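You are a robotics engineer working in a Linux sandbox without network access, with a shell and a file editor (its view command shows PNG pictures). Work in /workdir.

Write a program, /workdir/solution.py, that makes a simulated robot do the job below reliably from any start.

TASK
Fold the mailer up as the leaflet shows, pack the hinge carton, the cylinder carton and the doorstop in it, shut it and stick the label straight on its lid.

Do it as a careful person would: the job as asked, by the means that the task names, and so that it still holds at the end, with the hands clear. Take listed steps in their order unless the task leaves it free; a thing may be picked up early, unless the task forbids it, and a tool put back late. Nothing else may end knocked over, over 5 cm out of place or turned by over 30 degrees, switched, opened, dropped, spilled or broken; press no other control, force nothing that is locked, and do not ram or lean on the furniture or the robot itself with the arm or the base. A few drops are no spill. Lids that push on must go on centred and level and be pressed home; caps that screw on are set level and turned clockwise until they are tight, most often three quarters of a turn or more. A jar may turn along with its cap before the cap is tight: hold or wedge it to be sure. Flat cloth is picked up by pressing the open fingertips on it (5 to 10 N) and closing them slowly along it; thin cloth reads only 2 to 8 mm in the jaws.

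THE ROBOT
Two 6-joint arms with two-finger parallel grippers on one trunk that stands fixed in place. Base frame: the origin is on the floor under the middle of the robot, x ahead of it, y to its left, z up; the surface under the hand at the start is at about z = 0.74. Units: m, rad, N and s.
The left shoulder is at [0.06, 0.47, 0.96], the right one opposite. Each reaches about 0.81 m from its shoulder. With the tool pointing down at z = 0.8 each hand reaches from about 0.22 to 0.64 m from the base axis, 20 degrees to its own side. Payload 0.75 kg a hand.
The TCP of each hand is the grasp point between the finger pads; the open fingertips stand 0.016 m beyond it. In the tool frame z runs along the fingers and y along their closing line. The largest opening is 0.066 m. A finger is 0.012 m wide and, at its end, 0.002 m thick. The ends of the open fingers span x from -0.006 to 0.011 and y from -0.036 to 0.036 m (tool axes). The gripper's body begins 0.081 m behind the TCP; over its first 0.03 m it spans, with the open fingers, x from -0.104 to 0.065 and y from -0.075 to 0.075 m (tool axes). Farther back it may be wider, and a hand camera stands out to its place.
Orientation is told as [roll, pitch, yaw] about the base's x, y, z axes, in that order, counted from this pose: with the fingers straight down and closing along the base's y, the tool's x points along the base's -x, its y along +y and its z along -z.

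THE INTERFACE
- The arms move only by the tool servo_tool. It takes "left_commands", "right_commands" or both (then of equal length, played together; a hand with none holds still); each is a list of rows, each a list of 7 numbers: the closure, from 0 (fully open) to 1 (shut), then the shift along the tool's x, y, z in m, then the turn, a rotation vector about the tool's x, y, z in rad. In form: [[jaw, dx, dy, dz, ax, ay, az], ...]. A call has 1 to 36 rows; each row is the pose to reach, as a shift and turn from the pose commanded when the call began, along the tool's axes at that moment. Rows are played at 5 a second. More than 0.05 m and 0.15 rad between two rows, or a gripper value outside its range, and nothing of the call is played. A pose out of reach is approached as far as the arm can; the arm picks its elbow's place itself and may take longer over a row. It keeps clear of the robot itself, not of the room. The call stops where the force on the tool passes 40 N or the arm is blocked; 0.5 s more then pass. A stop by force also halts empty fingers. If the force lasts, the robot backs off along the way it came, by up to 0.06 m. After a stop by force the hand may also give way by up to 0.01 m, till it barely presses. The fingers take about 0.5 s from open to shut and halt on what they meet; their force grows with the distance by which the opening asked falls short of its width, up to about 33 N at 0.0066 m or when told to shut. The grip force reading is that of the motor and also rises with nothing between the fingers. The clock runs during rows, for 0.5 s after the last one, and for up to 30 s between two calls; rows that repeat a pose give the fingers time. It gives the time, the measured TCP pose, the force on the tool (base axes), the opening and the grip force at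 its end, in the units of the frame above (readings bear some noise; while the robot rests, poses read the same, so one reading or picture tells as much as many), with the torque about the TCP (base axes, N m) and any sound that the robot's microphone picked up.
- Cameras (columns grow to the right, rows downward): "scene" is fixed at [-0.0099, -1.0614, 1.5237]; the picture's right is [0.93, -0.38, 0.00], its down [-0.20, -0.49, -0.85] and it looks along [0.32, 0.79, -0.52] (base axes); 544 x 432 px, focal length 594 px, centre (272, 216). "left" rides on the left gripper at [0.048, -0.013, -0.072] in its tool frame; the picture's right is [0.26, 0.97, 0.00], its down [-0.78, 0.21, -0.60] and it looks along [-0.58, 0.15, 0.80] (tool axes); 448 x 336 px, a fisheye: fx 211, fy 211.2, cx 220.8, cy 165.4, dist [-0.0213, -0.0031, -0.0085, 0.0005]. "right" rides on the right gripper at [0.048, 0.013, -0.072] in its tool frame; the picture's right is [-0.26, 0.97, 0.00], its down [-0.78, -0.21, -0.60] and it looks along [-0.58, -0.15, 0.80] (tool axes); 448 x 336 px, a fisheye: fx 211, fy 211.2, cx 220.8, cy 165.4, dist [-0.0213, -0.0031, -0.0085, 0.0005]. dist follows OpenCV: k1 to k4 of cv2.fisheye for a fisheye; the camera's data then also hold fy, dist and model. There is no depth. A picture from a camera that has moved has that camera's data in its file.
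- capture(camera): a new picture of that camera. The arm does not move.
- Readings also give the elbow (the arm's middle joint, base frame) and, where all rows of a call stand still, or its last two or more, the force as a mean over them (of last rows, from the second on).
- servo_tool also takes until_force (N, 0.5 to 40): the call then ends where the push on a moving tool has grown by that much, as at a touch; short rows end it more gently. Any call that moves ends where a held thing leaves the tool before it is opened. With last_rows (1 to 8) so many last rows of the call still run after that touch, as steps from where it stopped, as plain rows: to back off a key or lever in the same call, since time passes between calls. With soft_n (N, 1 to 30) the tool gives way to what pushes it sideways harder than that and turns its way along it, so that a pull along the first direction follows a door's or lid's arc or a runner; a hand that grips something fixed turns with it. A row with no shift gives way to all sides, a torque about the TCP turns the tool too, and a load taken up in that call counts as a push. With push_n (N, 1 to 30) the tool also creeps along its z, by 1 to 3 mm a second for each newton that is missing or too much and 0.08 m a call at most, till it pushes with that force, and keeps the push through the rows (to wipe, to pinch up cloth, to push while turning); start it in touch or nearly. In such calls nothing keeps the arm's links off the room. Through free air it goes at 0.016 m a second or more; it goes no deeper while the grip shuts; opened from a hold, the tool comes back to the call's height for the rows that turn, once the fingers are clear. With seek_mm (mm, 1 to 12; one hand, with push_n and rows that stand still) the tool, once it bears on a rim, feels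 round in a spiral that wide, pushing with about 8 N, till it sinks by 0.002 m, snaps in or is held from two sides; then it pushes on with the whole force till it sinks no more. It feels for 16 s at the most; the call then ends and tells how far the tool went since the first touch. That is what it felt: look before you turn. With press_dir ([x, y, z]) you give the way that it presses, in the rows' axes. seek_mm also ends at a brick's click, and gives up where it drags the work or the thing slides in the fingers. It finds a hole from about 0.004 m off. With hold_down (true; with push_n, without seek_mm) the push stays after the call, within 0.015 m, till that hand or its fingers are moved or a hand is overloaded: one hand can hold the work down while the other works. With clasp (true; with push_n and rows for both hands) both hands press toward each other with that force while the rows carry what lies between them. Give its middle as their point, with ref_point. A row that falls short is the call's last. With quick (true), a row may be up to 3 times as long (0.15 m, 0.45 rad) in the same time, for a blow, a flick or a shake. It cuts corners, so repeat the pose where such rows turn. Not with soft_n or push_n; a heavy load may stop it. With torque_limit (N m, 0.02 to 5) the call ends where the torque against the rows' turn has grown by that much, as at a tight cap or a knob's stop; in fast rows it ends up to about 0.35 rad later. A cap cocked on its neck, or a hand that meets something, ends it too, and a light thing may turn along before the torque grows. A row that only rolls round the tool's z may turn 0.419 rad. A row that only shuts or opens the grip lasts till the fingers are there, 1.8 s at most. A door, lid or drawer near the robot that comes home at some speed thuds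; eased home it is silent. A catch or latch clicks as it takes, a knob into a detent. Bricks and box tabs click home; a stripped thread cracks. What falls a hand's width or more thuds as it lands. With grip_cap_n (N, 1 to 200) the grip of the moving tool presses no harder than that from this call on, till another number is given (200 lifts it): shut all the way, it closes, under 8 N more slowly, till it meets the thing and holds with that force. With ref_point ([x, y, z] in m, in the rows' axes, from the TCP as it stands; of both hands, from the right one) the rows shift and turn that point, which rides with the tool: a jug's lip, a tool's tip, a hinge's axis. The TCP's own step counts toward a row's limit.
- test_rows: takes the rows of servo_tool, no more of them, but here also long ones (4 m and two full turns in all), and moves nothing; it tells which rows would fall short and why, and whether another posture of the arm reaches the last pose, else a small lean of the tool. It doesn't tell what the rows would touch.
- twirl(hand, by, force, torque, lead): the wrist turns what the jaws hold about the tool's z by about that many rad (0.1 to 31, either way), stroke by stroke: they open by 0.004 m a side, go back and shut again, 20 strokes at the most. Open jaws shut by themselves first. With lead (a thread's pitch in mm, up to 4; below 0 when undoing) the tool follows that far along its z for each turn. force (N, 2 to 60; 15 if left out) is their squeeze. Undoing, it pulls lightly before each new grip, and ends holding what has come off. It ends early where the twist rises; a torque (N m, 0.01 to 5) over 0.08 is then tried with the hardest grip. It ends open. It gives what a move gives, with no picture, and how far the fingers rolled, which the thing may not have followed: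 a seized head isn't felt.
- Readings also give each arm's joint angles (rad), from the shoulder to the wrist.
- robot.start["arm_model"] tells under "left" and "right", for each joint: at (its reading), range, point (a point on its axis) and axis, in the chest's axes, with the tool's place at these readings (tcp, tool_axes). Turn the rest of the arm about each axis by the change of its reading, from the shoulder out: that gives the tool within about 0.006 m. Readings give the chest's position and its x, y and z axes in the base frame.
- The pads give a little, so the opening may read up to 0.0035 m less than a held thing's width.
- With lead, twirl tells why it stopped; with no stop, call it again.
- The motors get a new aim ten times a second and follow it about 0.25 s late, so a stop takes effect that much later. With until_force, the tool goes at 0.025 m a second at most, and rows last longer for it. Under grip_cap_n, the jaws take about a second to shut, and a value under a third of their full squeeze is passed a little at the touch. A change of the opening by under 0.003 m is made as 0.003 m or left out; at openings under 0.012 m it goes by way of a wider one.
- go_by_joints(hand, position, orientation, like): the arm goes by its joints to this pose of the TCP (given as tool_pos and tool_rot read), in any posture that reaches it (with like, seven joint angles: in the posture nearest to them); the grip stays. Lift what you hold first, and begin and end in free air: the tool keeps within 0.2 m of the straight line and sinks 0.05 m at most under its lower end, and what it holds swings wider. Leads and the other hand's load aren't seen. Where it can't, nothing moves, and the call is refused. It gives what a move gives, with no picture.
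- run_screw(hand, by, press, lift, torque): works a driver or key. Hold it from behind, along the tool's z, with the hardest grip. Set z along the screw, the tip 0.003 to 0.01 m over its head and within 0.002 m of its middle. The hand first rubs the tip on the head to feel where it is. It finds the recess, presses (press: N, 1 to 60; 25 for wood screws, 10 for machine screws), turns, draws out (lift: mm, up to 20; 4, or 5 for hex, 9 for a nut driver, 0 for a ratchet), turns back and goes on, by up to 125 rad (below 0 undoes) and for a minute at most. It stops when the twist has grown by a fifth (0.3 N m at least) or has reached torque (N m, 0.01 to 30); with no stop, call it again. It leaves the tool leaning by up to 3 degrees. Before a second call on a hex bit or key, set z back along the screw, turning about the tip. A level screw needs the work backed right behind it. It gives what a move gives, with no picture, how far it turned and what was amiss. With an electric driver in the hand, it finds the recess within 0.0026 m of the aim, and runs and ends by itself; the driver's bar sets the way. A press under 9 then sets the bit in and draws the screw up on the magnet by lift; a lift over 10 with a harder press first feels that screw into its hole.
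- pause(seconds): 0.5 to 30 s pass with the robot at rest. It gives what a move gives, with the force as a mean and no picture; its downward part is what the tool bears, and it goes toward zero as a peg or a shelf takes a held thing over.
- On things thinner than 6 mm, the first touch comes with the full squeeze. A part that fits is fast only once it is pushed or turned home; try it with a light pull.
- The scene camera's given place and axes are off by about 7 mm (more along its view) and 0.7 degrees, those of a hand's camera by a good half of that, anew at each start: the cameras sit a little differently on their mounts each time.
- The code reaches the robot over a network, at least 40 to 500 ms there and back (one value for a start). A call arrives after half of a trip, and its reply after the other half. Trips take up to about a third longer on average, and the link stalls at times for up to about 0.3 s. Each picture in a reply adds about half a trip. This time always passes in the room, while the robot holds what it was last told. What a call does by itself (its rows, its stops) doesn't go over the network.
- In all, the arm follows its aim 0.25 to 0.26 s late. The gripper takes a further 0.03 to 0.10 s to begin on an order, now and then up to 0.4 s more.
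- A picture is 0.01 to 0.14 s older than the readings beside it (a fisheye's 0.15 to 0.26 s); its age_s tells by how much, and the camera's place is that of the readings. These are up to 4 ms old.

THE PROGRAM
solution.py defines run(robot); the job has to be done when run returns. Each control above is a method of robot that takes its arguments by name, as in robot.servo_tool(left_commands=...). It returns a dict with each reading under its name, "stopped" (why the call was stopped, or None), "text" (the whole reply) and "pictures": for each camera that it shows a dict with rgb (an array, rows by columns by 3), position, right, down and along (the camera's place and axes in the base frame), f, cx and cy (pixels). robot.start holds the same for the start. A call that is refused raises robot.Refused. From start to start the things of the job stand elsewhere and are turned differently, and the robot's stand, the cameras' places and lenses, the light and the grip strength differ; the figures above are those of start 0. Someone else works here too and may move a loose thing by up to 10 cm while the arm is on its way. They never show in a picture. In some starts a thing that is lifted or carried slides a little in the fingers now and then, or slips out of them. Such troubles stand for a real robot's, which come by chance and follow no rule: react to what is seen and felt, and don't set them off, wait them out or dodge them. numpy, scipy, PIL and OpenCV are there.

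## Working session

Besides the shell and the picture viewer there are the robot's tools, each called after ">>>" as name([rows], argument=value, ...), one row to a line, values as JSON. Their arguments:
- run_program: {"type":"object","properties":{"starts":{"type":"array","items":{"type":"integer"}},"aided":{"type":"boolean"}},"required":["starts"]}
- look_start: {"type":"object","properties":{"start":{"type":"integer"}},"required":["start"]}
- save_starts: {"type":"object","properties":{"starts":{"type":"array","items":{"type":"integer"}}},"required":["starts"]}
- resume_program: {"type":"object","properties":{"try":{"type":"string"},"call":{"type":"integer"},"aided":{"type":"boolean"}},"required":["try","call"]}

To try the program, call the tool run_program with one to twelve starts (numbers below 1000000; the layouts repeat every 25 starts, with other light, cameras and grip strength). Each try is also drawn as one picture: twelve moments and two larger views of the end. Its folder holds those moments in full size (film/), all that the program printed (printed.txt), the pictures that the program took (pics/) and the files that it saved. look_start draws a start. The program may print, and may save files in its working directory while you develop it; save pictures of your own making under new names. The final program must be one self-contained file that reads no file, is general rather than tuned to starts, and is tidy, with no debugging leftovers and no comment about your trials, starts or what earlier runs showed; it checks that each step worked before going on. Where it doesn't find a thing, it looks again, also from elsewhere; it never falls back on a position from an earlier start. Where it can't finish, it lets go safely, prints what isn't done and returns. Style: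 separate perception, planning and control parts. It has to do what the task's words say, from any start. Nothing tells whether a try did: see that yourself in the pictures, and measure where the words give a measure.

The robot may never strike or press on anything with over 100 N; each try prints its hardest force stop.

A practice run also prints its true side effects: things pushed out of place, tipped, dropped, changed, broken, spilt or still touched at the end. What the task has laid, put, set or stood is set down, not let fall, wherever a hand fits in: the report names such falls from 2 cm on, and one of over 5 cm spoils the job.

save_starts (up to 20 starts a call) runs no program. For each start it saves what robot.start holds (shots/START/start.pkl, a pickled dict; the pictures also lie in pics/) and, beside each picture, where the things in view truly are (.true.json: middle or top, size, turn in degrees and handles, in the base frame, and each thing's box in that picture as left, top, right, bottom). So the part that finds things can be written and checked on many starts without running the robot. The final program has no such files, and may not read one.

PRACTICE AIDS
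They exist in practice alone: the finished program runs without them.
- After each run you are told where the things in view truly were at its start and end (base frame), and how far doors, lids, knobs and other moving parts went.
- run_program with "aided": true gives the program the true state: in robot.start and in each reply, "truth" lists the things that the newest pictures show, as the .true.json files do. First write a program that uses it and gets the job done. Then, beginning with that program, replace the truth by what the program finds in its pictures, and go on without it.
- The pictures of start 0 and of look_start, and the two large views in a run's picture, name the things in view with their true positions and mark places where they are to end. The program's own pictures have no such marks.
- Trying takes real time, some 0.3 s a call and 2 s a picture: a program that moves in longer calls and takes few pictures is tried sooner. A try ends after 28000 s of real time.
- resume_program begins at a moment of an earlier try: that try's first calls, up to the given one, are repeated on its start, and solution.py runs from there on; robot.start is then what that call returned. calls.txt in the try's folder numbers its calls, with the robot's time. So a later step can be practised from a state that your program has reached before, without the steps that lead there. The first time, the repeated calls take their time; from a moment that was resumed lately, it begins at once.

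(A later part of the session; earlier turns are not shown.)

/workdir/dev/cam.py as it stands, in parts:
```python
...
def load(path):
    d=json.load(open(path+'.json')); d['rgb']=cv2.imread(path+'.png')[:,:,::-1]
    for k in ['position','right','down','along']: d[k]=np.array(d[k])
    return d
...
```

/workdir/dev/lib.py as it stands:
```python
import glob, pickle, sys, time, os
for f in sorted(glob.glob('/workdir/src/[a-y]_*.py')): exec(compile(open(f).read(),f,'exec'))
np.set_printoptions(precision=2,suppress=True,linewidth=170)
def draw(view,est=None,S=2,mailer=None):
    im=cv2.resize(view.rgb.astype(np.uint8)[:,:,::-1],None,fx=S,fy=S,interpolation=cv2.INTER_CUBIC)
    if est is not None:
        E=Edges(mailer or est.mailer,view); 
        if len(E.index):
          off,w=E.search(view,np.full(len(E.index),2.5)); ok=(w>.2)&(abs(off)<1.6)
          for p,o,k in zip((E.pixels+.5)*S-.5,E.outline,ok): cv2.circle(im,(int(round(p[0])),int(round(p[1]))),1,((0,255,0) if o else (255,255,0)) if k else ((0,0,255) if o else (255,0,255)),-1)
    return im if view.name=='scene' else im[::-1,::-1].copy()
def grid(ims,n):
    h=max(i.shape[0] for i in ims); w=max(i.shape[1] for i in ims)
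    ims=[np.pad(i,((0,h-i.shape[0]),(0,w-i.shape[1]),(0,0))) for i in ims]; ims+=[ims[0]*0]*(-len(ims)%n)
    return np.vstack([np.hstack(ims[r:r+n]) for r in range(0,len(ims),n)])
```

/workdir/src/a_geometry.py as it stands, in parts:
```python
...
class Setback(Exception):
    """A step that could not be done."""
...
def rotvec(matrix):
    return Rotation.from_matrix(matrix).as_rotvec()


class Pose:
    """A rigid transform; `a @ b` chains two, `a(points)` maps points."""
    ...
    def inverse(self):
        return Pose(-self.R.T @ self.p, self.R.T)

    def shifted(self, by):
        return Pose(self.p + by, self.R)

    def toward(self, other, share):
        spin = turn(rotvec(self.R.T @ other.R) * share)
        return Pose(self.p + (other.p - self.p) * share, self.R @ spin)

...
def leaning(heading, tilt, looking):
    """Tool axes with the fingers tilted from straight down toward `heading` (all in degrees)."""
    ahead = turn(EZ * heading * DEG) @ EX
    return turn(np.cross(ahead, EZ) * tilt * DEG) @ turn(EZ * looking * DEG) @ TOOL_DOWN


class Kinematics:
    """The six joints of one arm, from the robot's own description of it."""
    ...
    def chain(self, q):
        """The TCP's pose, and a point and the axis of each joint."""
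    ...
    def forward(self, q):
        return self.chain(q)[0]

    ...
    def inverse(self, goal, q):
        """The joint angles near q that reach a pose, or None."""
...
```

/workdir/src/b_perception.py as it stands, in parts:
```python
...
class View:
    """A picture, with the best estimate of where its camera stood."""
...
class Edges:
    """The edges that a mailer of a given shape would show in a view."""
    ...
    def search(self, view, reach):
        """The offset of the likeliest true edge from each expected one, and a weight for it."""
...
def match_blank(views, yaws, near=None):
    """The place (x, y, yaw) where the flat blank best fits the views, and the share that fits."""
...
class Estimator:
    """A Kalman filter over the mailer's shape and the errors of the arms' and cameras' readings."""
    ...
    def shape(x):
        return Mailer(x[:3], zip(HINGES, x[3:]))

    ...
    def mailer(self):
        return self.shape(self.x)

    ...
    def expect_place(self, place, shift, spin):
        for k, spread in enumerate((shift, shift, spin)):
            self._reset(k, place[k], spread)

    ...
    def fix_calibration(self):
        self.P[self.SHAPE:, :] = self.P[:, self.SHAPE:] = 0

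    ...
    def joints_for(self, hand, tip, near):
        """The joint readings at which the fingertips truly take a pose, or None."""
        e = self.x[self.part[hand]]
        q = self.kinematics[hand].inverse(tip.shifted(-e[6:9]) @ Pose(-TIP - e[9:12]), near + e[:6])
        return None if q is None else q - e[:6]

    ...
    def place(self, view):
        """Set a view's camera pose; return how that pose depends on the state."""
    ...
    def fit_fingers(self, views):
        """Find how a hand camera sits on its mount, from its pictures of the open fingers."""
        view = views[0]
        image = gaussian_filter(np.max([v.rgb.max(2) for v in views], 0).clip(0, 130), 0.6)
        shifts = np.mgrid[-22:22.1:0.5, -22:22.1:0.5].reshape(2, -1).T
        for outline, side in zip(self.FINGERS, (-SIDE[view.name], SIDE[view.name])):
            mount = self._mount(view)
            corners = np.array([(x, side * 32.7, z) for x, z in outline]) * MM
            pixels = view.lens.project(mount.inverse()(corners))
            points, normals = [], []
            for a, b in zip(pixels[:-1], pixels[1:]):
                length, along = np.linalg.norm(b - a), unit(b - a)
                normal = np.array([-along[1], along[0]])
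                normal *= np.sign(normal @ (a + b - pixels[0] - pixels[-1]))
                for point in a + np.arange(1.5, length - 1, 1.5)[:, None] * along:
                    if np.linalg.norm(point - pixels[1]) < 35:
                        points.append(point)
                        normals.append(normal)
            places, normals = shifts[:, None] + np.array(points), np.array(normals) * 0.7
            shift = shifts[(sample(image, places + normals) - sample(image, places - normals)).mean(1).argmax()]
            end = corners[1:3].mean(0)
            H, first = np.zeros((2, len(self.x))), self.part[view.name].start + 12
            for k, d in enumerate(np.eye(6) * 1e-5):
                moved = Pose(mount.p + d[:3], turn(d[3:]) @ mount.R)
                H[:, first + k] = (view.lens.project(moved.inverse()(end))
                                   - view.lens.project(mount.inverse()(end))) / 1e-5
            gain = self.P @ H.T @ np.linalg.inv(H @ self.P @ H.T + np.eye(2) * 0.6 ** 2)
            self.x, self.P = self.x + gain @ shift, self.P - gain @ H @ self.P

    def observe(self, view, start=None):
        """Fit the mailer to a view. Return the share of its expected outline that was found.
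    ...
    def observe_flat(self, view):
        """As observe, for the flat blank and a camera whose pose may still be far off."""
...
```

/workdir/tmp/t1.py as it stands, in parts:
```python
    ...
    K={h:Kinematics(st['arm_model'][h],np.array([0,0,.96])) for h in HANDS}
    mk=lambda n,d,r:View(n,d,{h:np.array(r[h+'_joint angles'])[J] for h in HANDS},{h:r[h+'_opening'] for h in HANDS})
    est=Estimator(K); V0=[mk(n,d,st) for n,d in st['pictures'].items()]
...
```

View /workdir/tmp/a.png

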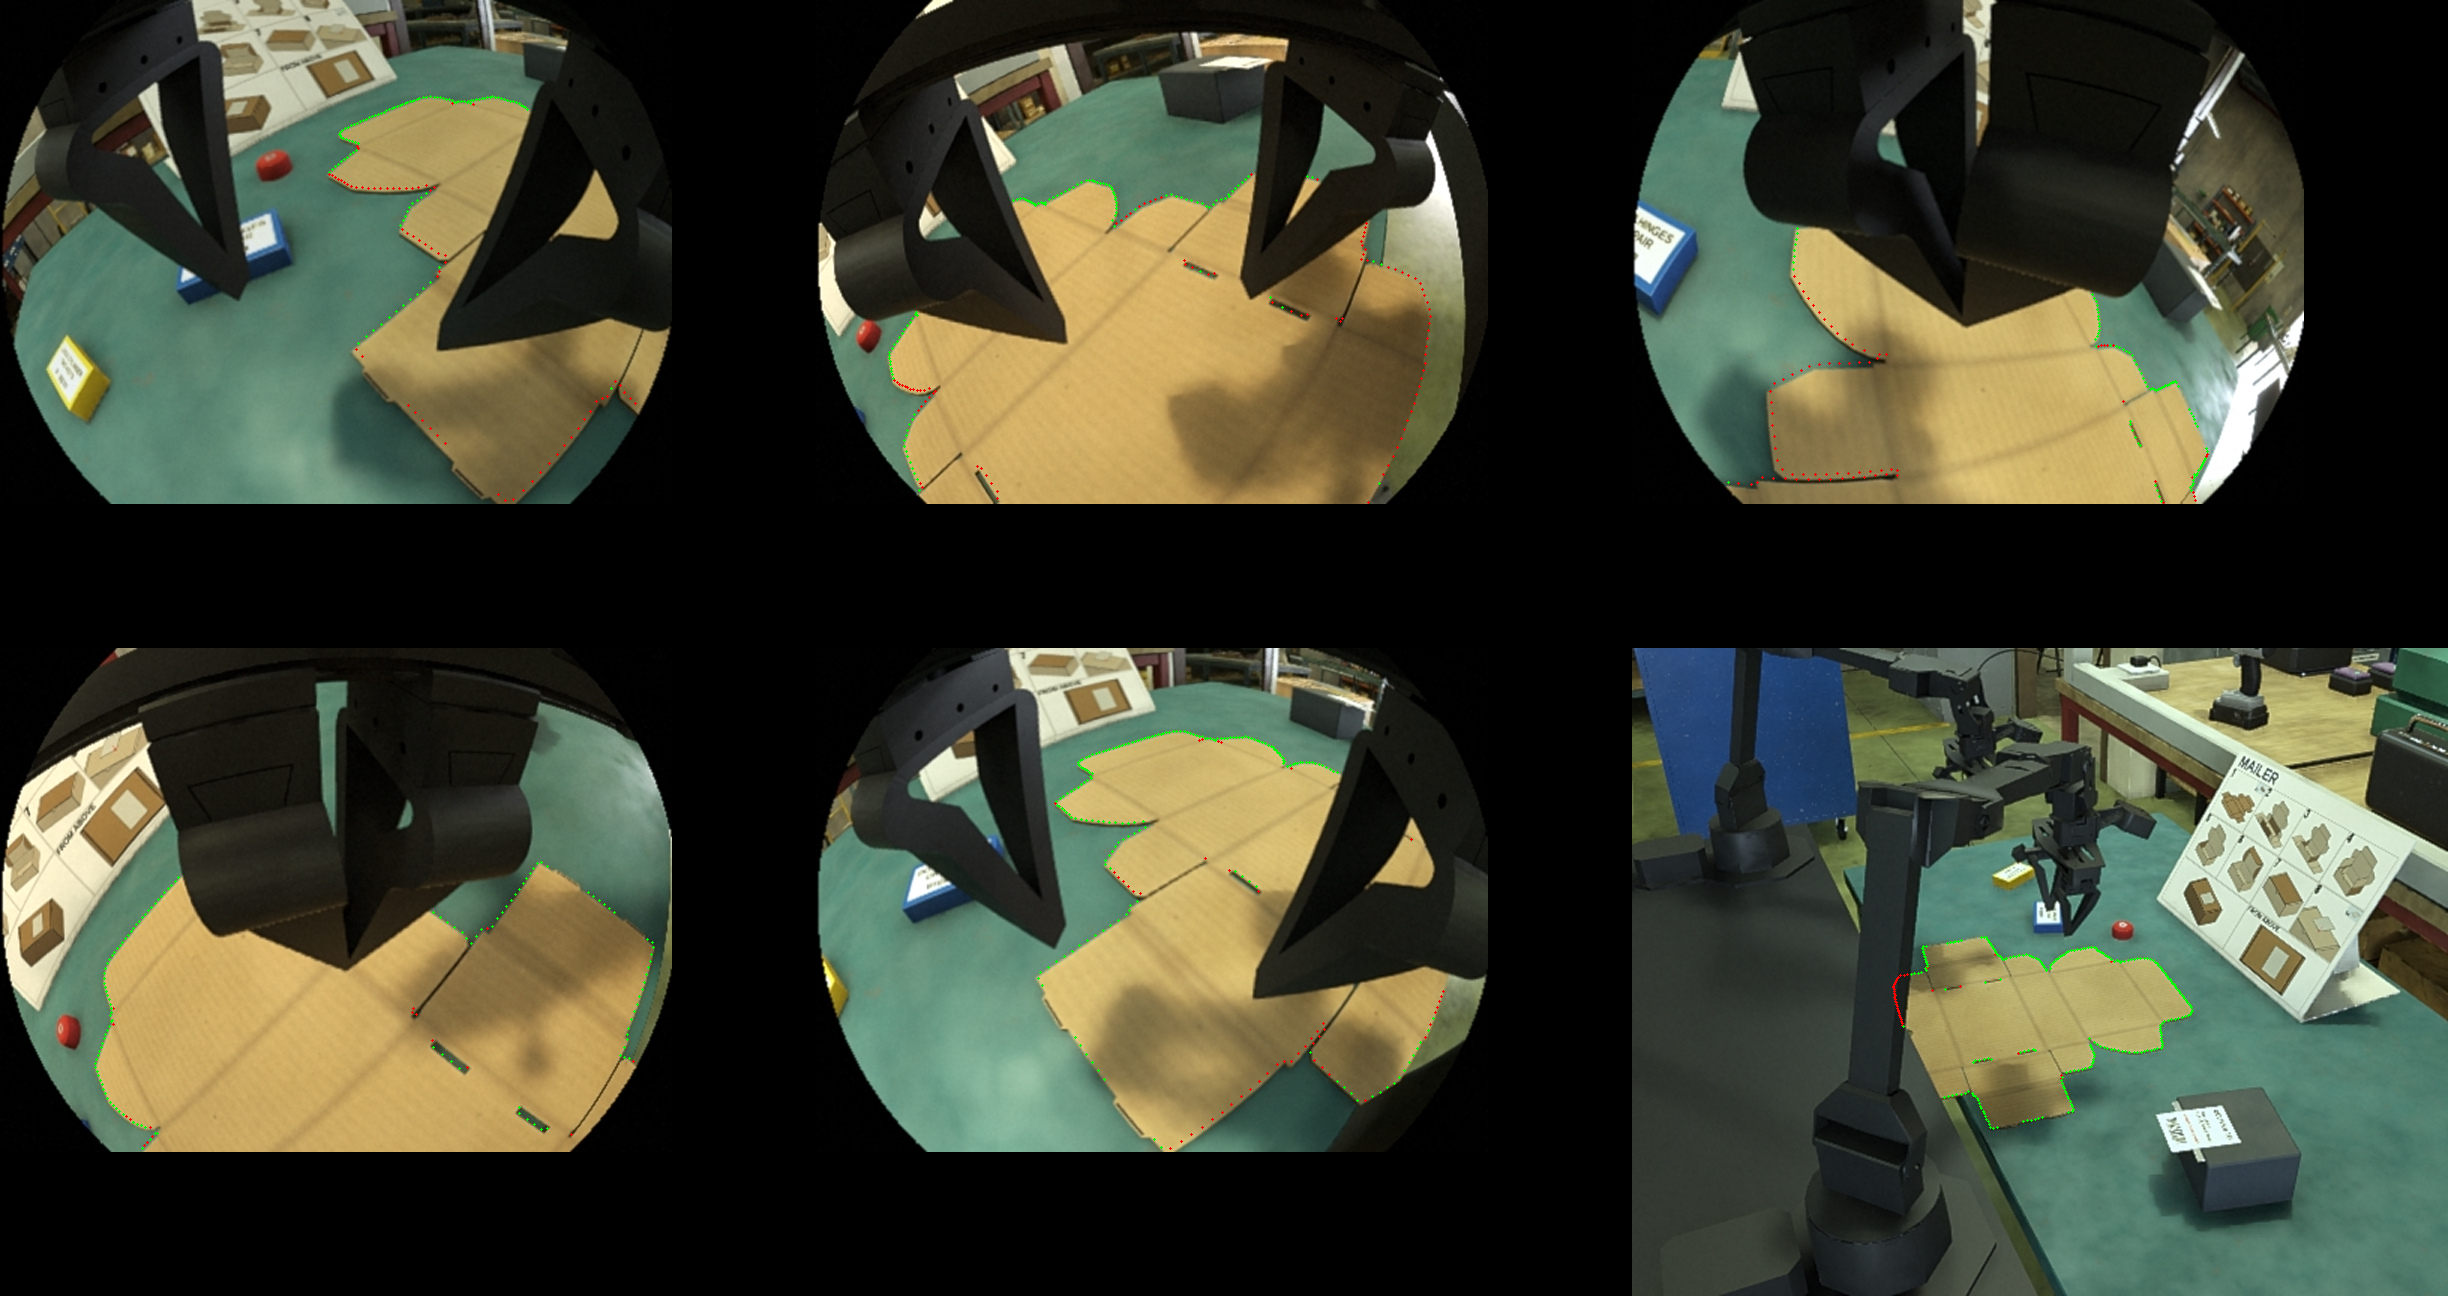

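```bash
cd /workdir; cat > src/c_control.py <<'E'
# ======================================================================================
# Control
# ======================================================================================

OPEN, SHUT = 0.0, 1.0


def closure(opening):
    return float(np.clip(1 - opening / MAX_OPENING, 0, 1))


def resample(start, waypoints, speed, spin=0.5):
    """Poses a row apart along waypoints, at `speed` m/s and `spin` rad/s at most."""
    poses = [start] + list(waypoints)
    gaps = np.array([a.gap(b) for a, b in zip(poses[:-1], poses[1:])])
    clock = np.r_[0, np.cumsum(np.maximum(gaps[:, 0] / speed, gaps[:, 1] / spin) + 1e-6)]
    rows = []
    for t in np.linspace(0, clock[-1], int(np.ceil(clock[-1] * 5)) + 1)[1:]:
        k = min(np.searchsorted(clock, t) - 1, len(gaps) - 1)
        rows.append(poses[k].toward(poses[k + 1], (t - clock[k]) / (clock[k + 1] - clock[k])))
    return rows


class Arm:
    """One arm's readings and commands. Its joints trail their commands by sag and friction,
    so each command leads the aim by the `lag` expected for the way the joint is moving."""

    FRICTION = np.array([2.5, 6.0, 6.7, 1.5, 3.5, 3.0]) * 1e-3

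    def __init__(self, hand, kinematics):
        self.hand, self.kinematics = hand, kinematics
        self.q = self.aim = kinematics.home
        self.lag = self.band(self.q)[0] * 0.7
        self.command = kinematics.forward(self.aim + self.lag)
        self.jaw, self.opening, self.force, self.touching = OPEN, MAX_OPENING, np.zeros(3), False

    def read(self, reply):
        self.q = np.array(reply[f"{self.hand}_joint angles"])[Kinematics.JOINTS]
        self.opening = reply[f"{self.hand}_opening"]
        self.force = np.array(reply[f"{self.hand}_force"])

    def band(self, q):
        """The middle and the half width of the lag of each joint."""
        pose, points, _ = self.kinematics.chain(q)
        lever = np.linalg.norm((0.55 * pose.p + 0.45 * points[4] - points[1])[:2])
        shoulder = np.eye(6)[1] * lever
        return -0.046 * shoulder, self.FRICTION + 0.025 * shoulder

    def start_from_reading(self):
        """Outside contact, take the arm to be where it reads."""
        if not self.touching:
            self.aim, self.lag = self.q, self.aim + self.lag - self.q

    def stopped(self):
        self.aim, self.lag = self.q, np.zeros(6)
        self.command = self.kinematics.forward(self.q)

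    def lead(self, aim):
        """Advance the aim by one row; return the pose to command for it."""
        middle, half = self.band(aim)
        step = aim - self.aim
        self.lag = self.lag + (middle + np.sign(step) * half - self.lag) * (1 - np.exp(-np.abs(step) / 0.004))
        self.aim = aim
        return self.kinematics.forward(aim + self.lag)


class Rig:
    """The robot, moved in terms of where its fingertips truly are."""

    ROWS = 36

    def __init__(self, robot):
        self.robot = robot
        chest = np.array(robot.start["chest position"]).round(3)
        self.arms = {hand: Arm(hand, Kinematics(robot.start["arm_model"][hand], chest)) for hand in HANDS}
        self.estimator = Estimator({hand: arm.kinematics for hand, arm in self.arms.items()})
        self.heard = ""
        self._read(robot.start)

    def _read(self, reply):
        for arm in self.arms.values():
            arm.read(reply)
        self.heard += " ".join(line for line in reply["text"].splitlines() if "sound" in line or "heard" in line)

    def tip(self, hand):
        return self.estimator.tip(hand, self.arms[hand].q)

    def aim(self, hand):
        return self.estimator.tip(hand, self.arms[hand].aim)

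    def view(self, name, data):
        view = View(name, data, {hand: arm.q for hand, arm in self.arms.items()},
                    {hand: arm.opening for hand, arm in self.arms.items()})
        self.estimator.place(view)
        return view

    def look(self, name):
        return self.view(name, self.robot.capture(camera=name)["pictures"][name])

    def wait(self, seconds=0.5):
        self._read(self.robot.pause(seconds=seconds))

    def joint_path(self, hand, poses, q=None):
        """Joint readings along a path, or None if the arm cannot follow it smoothly."""
        q, path = self.arms[hand].aim if q is None else q, []
        for pose in poses:
            q = self.estimator.joints_for(hand, pose, q)
            if q is None or q[2] < 0.25:
                return None
            path.append(q)
        return path

    def play(self, tracks, jaws=None, rest=0, **options):
        """Play one pose a row for each hand in `tracks`, then `rest` still rows.
        Return why the robot stopped early, or None."""
        count = max(len(track) for track in tracks.values()) + rest
        plans = {}
        for hand, track in tracks.items():
            path = self.joint_path(hand, track)
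            if path is None:
                raise Setback(f"the {hand} arm cannot reach {np.round(track[-1].p, 3)}")
            jaw = np.atleast_1d((jaws or {}).get(hand, self.arms[hand].jaw))
            plans[hand] = [(path[min(k, len(path) - 1)], jaw[min(k, len(jaw) - 1)]) for k in range(count)]
        steps = []
        for k in range(count):
            goals = {hand: self.arms[hand].lead(plan[k][0]) for hand, plan in plans.items()}
            last = steps[-1] if steps else {hand: (self.arms[hand].command,) for hand in plans}
            gaps = np.array([last[hand][0].gap(goals[hand]) for hand in plans])
            pieces = int((gaps / (0.048, 0.145)).max()) + 1
            steps += [{hand: (last[hand][0].toward(goals[hand], (i + 1) / pieces), plans[hand][k][1])
                       for hand in plans} for i in range(pieces)]
        for first in range(0, len(steps), self.ROWS):
            stop = self._send(steps[first:first + self.ROWS], options)
            if stop:
                return stop
        return None

    def _send(self, steps, options):
        commands = {}
        for hand in steps[0]:
            arm = self.arms[hand]
            moves = [(arm.command.inverse() @ step[hand][0], step[hand][1]) for step in steps]
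            commands[f"{hand}_commands"] = [[float(jaw), *move.p.tolist(), *rotvec(move.R).tolist()]
                                            for move, jaw in moves]
            arm.command, arm.jaw = steps[-1][hand]
        reply = self.robot.servo_tool(**commands, **options)
        self._read(reply)
        lost = "out of reach" in reply["text"]
        if reply["stopped"] or lost:
            for hand in steps[0]:
                self.arms[hand].stopped()
        return reply["stopped"] or ("out of reach" if lost else None)

    def move(self, paths, speed=0.14, jaws=None, touching=False, rest=0, spin=0.55, **options):
        """Move hands through waypoints. `touching` tells that they end up pressing on something."""
        tracks = {}
        for hand, waypoints in paths.items():
            self.arms[hand].start_from_reading()
            self.arms[hand].touching = touching
            tracks[hand] = resample(self.aim(hand), waypoints, speed, spin)
        return self.play(tracks, jaws, rest, **options)

    def settle(self, hand, goal, within=1.2 * MM):
        """Bring a free hand exactly to a pose."""
        for _ in range(3):
            if self.tip(hand).gap(goal)[0] < within:
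                break
            self.move({hand: [goal]}, 0.05, rest=1)

    def grip(self, hand, jaw, **options):
        """Open or shut a hand where it is."""
        self._send([{hand: (self.arms[hand].command, jaw)}] * 3, options)
        return self.arms[hand].opening


E
cat > dev/harness.py <<'E'
import sys, os, glob, pickle, time, types
import numpy as np, cv2
def build():
    return ''.join(open(f).read() for f in sorted(glob.glob('/workdir/src/[a-z]_*.py')))
sol=types.ModuleType('sol'); sys.modules['sol']=sol
for f in sorted(glob.glob('/workdir/src/[a-z]_*.py')): exec(compile(open(f).read(),f,'exec'),sol.__dict__)
from sol import *
np.set_printoptions(precision=1,suppress=True,linewidth=170)
def draw(view,mailer=None,S=1.5):
    im=cv2.resize(view.rgb.astype(np.uint8)[:,:,::-1],None,fx=S,fy=S,interpolation=cv2.INTER_CUBIC)
    if mailer is not None:
        E=Edges(mailer,view)
        if len(E.index):
          off,w=E.search(view,np.full(len(E.index),2.5)); ok=(w>.2)&(abs(off)<1.6)
          for p,o,k in zip((E.pixels+.5)*S-.5,E.outline,ok): cv2.circle(im,(int(round(p[0])),int(round(p[1]))),1,((0,255,0) if o else (255,255,0)) if k else ((0,0,255) if o else (255,0,255)),-1)
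    return im if view.name=='scene' else im[::-1,::-1].copy()
def grid(ims,n):
    h=max(i.shape[0] for i in ims); w=max(i.shape[1] for i in ims)
    ims=[np.pad(i,((0,h-i.shape[0]),(0,w-i.shape[1]),(0,0))) for i in ims]; ims+=[ims[0]*0]*(-len(ims)%n)
    return np.vstack([np.hstack(ims[r:r+n]) for r in range(0,len(ims),n)])
def short(n): return n.replace('mailer ','').replace(' wall','').replace('lid wing','wing').replace(' flap','')
class Logged:
    def __init__(s,robot,n=0): s._r=robot; s.n=n; s.start=robot.start; s.Refused=robot.Refused; s.truth={}; s.fresh={}; s.time=0; s._note(robot.start)
    def _note(s,r):
        s.time=r.get('time_s',s.time)
        t=r.get('truth')
        if t and r.get('pictures'):
            for x in (t['things'] if isinstance(t,dict) else t): s.truth[short(x['name'])]=x; s.fresh[short(x['name'])]=x
    def __getattr__(s,k):
        if k.startswith('_'): raise AttributeError(k)
        f=getattr(s._r,k)
        def g(**kw):
            try: r=f(**kw)
            finally: s.n+=1
            s._note(r)
            for l in r['text'].splitlines():
                if not any(w in l for w in('_tool_','_force','_torque','_opening','joint angles','_elbow','chest ','time_s','allow a turn','stops so far')) and l!='taken': print(f'  [{s.n}]',l[:260])
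            return r
        return g
    def angles(s):
        f,s.fresh=s.fresh,{}
        m=f.get('mailer')
        return (f"mailer {m['centre']} {m['yaw']+90} t{m['tilt']} " if m else '')+' '.join(f"{k.replace('right ','R').replace('left ','L')}={v['now']:.0f}" for k,v in f.items() if 'now' in v and abs(v['now'])>.6)
def save(obj,rig,name):
    r=rig.robot; rig.robot=None; pickle.dump((obj,r.n),open(f'ck_{name}.pkl','wb')); rig.robot=r; print(f'CHECKPOINT {name} call {r.n} t={r.time}')
def restore(robot,run,name):
    obj,n=pickle.load(open(glob.glob(f'/workdir/runs/{run}*/ck_{name}.pkl')[0],'rb'))
    rig=obj if isinstance(obj,Rig) else obj.rig
    rig.robot=Logged(robot,n); return obj
SHOTS=[]
def shot(rig,label,names=('left','right','scene'),overlay=False):
    vs=[]
    for n in names:
        v=rig.look(n); vs.append(v); im=draw(v,rig.estimator.mailer if overlay else None,1 if n!='scene' else .8235)[:336]
        cv2.putText(im,label,(5,20),0,.6,(0,255,255),2); SHOTS.append(im)
    print(label,'|',rig.robot.angles(),'|',*[f'{h[0]}:{rig.estimator.mailer.base.inverse()(rig.tip(h).p)*1e3} Fz{rig.arms[h].force[2]:.0f} o{rig.arms[h].opening*1e3:.1f}' for h in HANDS])
    pickle.dump((vs,rig.estimator,dict(rig.robot.truth)),open(f'shot_{len(SHOTS):03d}.pkl','wb'))
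    cv2.imwrite('shots.png',grid(SHOTS[-24:],4 if len(names)!=3 else 3))
    return vs
E
rm dev/lib.py
cat > solution.py <<'E'
import sys; sys.path.insert(0,'/workdir/dev')
from harness import *
def run(robot):
    rig=Rig(Logged(robot)); est=rig.estimator
    V0=[rig.view(n,d) for n,d in robot.start['pictures'].items()]
    pl,sh=match_blank(V0,np.arange(-60,61,5)*DEG); est.expect_place(pl,.03,.1)
    V={h:[] for h in HANDS}
    for (x,y,z,head,tilt,look) in [(0,.17,.17,0,0,-20),(-.02,.16,.11,-60,30,-90),(.02,.15,.10,-90,30,-20),(.09,.13,.11,-30,25,-140),(-.05,.14,.08,0,15,10)]:
        B=est.mailer.base
        G={h:B@Pose((x,s*y,z),leaning(s*head,tilt,s*look)) for h,s in SIDE.items()}
        rig.move({h:[G[h]] for h in HANDS},rest=2)
        for h in HANDS:
            v=rig.look(h); V[h].append(v); print(h,(rig.tip(h).p-G[h].p)*1e3,round(est.observe_flat(v) if len(V[h])<3 else est.observe(v),2))
    for h in HANDS: est.fit_fingers(V[h])
    print(est.observe(rig.look('scene')),est.x[:3]*[1e3,1e3,57.3]); est.fix_calibration()
    save(rig,rig,'cal')
    B=est.mailer.base
    hold=B@Pose((0,.04,0),leaning(-90,25,-90))
    rig.move({'left':[hold.shifted(EZ*.03)]})
    for z in (10,6,3,0,-3,-6):
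        rig.move({'left':[hold.shifted(EZ*z*MM)]},.04,touching=z<5); print(z,B.inverse()(rig.tip('left').p)*1e3,rig.arms['left'].force)
    save(rig,rig,'hold')
    R=B.R@leaning(90,45,0)
    def low(y,z,x=0): return Pose(B(np.array([x,y,z])*MM),R)@Pose((0,.034,0))
    lowpos=lambda:B.inverse()(rig.tip('right')((0,-.034,0)))*1e3
    rig.move({'right':[low(-245,40),low(-245,10)]})
    for y,z in [(-245,3),(-245,-2),(-238,-2),(-232,-2),(-228,-2),(-228,3),(-227,10),(-225,20)]:
        rig.move({'right':[low(y,z)]},.03,touching=True); print((y,z),lowpos())
        if y>-235: shot(rig,f'{y},{z}',('right','scene'))
E
```

```text
(no output)
```

>>> run_program(starts=[21], aided=true)

```text
start 21: the program ran to its end; ended at 42 s after 42 calls; force stops 0; side effects: order box is still touched; picture: runs/007_start21/film.png
truly, at the start (base frame, m): mailer middle [0.353, -0.014, 0.741], turned -85.0 degrees; hinge carton middle [0.369, 0.321, 0.749], turned 62.0 degrees; mailer inside top [0.357, -0.014, 0.743], turned -85.0 degrees; cylinder carton middle [0.471, 0.327, 0.75], turned -37.0 degrees; doorstop middle [0.607, 0.208, 0.75], turned -28.0 degrees; label middle [0.446, -0.392, 0.815], turned -84.0 degrees; mailer right outer wall middle [0.365, -0.149, 0.741], turned to 0.0 degrees (shut 90.0, open 0.0); mailer right front ear middle [0.272, -0.149, 0.741], turned to -0.0 degrees (shut 90.0, open 0.0); mailer right wall top middle [0.368, -0.184, 0.741], turned to 0.0 degrees (shut 90.0, open 0.0); mailer front wall middle [0.26, -0.023, 0.741], turned to 0.0 degrees (shut 90.0, open 0.0); mailer right back ear middle [0.455, -0.133, 0.741], turned to 0.0 degrees (shut 90.0, open 0.0); mailer right inner wall middle [0.371, -0.218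, 0.741], turned to 0.0 degrees (shut 90.0, open 0.0); mailer back wall middle [0.445, -0.006, 0.741], turned to -0.0 degrees (shut 90.0, open 0.0); mailer left outer wall middle [0.341, 0.12, 0.741], turned to 0.0 degrees (shut 90.0, open 0.0); mailer left front ear middle [0.25, 0.104, 0.741], turned to -0.0 degrees (shut 90.0, open 0.0); mailer right lid wing middle [0.547, -0.113, 0.741], turned to 0.0 degrees (shut 90.0, open 0.0)
truly, at the end (base frame, m): mailer middle [0.355, -0.017, 0.741], turned -84.0 degrees; hinge carton middle [0.369, 0.321, 0.749], turned 62.0 degrees; mailer inside top [0.359, -0.017, 0.743], turned -84.0 degrees; cylinder carton middle [0.471, 0.327, 0.75], turned -37.0 degrees; doorstop middle [0.607, 0.208, 0.75], turned -28.0 degrees; label middle [0.446, -0.392, 0.815], turned -84.0 degrees; mailer right inner wall middle [0.375, -0.219, 0.751], turned to 8.4 degrees (shut 90.0, open 0.0); mailer right wall top middle [0.371, -0.186, 0.742], turned to 8.0 degrees (shut 90.0, open 0.0); mailer left outer wall middle [0.342, 0.117, 0.742], turned to 0.0 degrees (shut 90.0, open 0.0); mailer right outer wall middle [0.368, -0.152, 0.741], turned to -0.0 degrees (shut 90.0, open 0.0); mailer back wall middle [0.448, -0.008, 0.741], turned to -0.0 degrees (shut 90.0, open 0.0); mailer front wall middle [0.263, -0.026, 0.742], turned to 0.0 degrees (shut 90.0, open 0.0); mailer left back ear middle [0.434, 0.119, 0.742], turned to 0.0 degrees (shut 90.0, open 0.0); mailer left front ear middle [0.251, 0.101, 0.742], turned to 0.0 degrees (shut 90.0, open 0.0); mailer left wall top middle [0.338, 0.152, 0.742], turned to -0.0 degrees (shut 90.0, open 0.0); mailer right back ear middle [0.458, -0.135, 0.742], turned to 0.0 degrees (shut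 90.0, open 0.0)
truly, parts that move: mailer right outer wall turns from 90 (shut) to 0 (open) degrees: 0 at the start, 0 to 0.9 on the way, -0 at the end; mailer right front ear turns from 90 (shut) to 0 (open) degrees: -0 at the start, -0 to -0 on the way, 0 at the end; mailer right wall top turns from 90 (shut) to 0 (open) degrees: 0 at the start, 0 to 8 on the way, 8 at the end; mailer front wall turns from 90 (shut) to 0 (open) degrees: 0 at the start, 0 to 0 on the way, 0 at the end; mailer right back ear turns from 90 (shut) to 0 (open) degrees: 0 at the start, 0 to 0 on the way, 0 at the end; mailer right inner wall turns from 90 (shut) to 0 (open) degrees: 0 at the start, 0 to 8.4 on the way, 8.4 at the end; mailer back wall turns from 90 (shut) to 0 (open) degrees: -0 at the start, -0 to -0 on the way, -0 at the end; mailer left outer wall turns from 90 (shut) to 0 (open) degrees: 0 at the start, 0 to 0 on the way, 0 at the end
  [1] left_mean force: [0.86, -1.04, 2.96]
  [1] right_mean force: [7.63, 7.55, 0.16]
left [ 0.4  0.7 -0.1] 0.89
right [-0.5  1.   0.8] 0.79
  [4] left_mean force: [3.2, -4.99, -0.04]
  [4] right_mean force: [1.24, 1.43, 3.37]
left [-0.8  0.8 -0.1] 0.84
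right [-0.6  0.7  1.1] 0.87
  [7] left_mean force: [-6.46, 4.27, 1.15]
  [7] right_mean force: [-8.33, -3.96, 0.91]
left [-0.   0.   0.4] 0.91
right [-1.1  0.2 -0.1] 0.87
  [10] left_mean force: [5.28, -5.4, -0.73]
  [10] right_mean force: [8.69, 7.36, -2.29]
left [-1.3  0.3 -1.9] 0.74
right [-1.7  0.8 -1.2] 0.8
  [13] left_mean force: [4.05, -7.08, -3.1]
  [13] right_mean force: [5.84, 7.5, -3.07]
left [0.1 0.1 0.1] 0.81
right [-0.3  0.1  0.8] 0.75
0.8532818532818532 [357.6 -10.2   5.6]
CHECKPOINT cal call 16 t=21.6
10 [ 0.9 40.1 11.1] [-2.3  3.   3.9]
6 [ 1.4 38.9  8.6] [ 1.8 -1.7  2.9]
3 [-0.1 39.9  5.4] [-1.1  2.   5.3]
0 [ 0.4 38.9  5.2] [-1.9  4.2 10.7]
-3 [ 0.8 38.   5.6] [-5.4 10.5 12.8]
-6 [ 1.1 37.1  5.1] [-5.7 10.1 16.9]
CHECKPOINT hold call 23 t=31.1
(-245, 3) [  -0.2 -244.2    3.9]
(-245, -2) [   0.5 -244.4    1. ]
(-238, -2) [   0.9 -244.6    0.9]
(-232, -2) [   2.3 -242.7    1. ]
-232,-2 | mailer [0.354, -0.018, 0.741] 5.0 t0  | l:[ 2.1 35.9  5.3] Fz14 o65.9 r:[   3.1 -218.7   25. ] Fz23 o65.5
(-228, -2) [   4.8 -238.     1.4]
-228,-2 | mailer [0.355, -0.017, 0.741] 5.0 t0  | l:[ 2.1 35.9  5.3] Fz15 o65.9 r:[   5.6 -214.    25.5] Fz20 o65.7
(-228, 3) [   6.4 -236.2    1.4]
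-228,3 | mailer [0.355, -0.017, 0.741] 6.0 t0  | l:[ 1.7 36.1  5.2] Fz18 o65.9 r:[   6.7 -212.1   25.3] Fz-7 o65.9
(-227, 10) [   6.5 -236.3    7.7]
-227,10 | mailer [0.355, -0.017, 0.741] 6.0 t0 Rinner=2 Rtop=2 Router=1 | l:[ 1.7 36.1  5.2] Fz17 o65.9 r:[   6.7 -212.1   31.6] Fz-6 o65.9
(-225, 20) [   5.6 -234.1   18.7]
-225,20 | mailer [0.355, -0.017, 0.741] 6.0 t0 Rinner=8 Rtop=8 | l:[ 1.7 36.1  5.2] Fz16 o65.9 r:[   5.8 -209.8   42.5] Fz-4 o65.9
```

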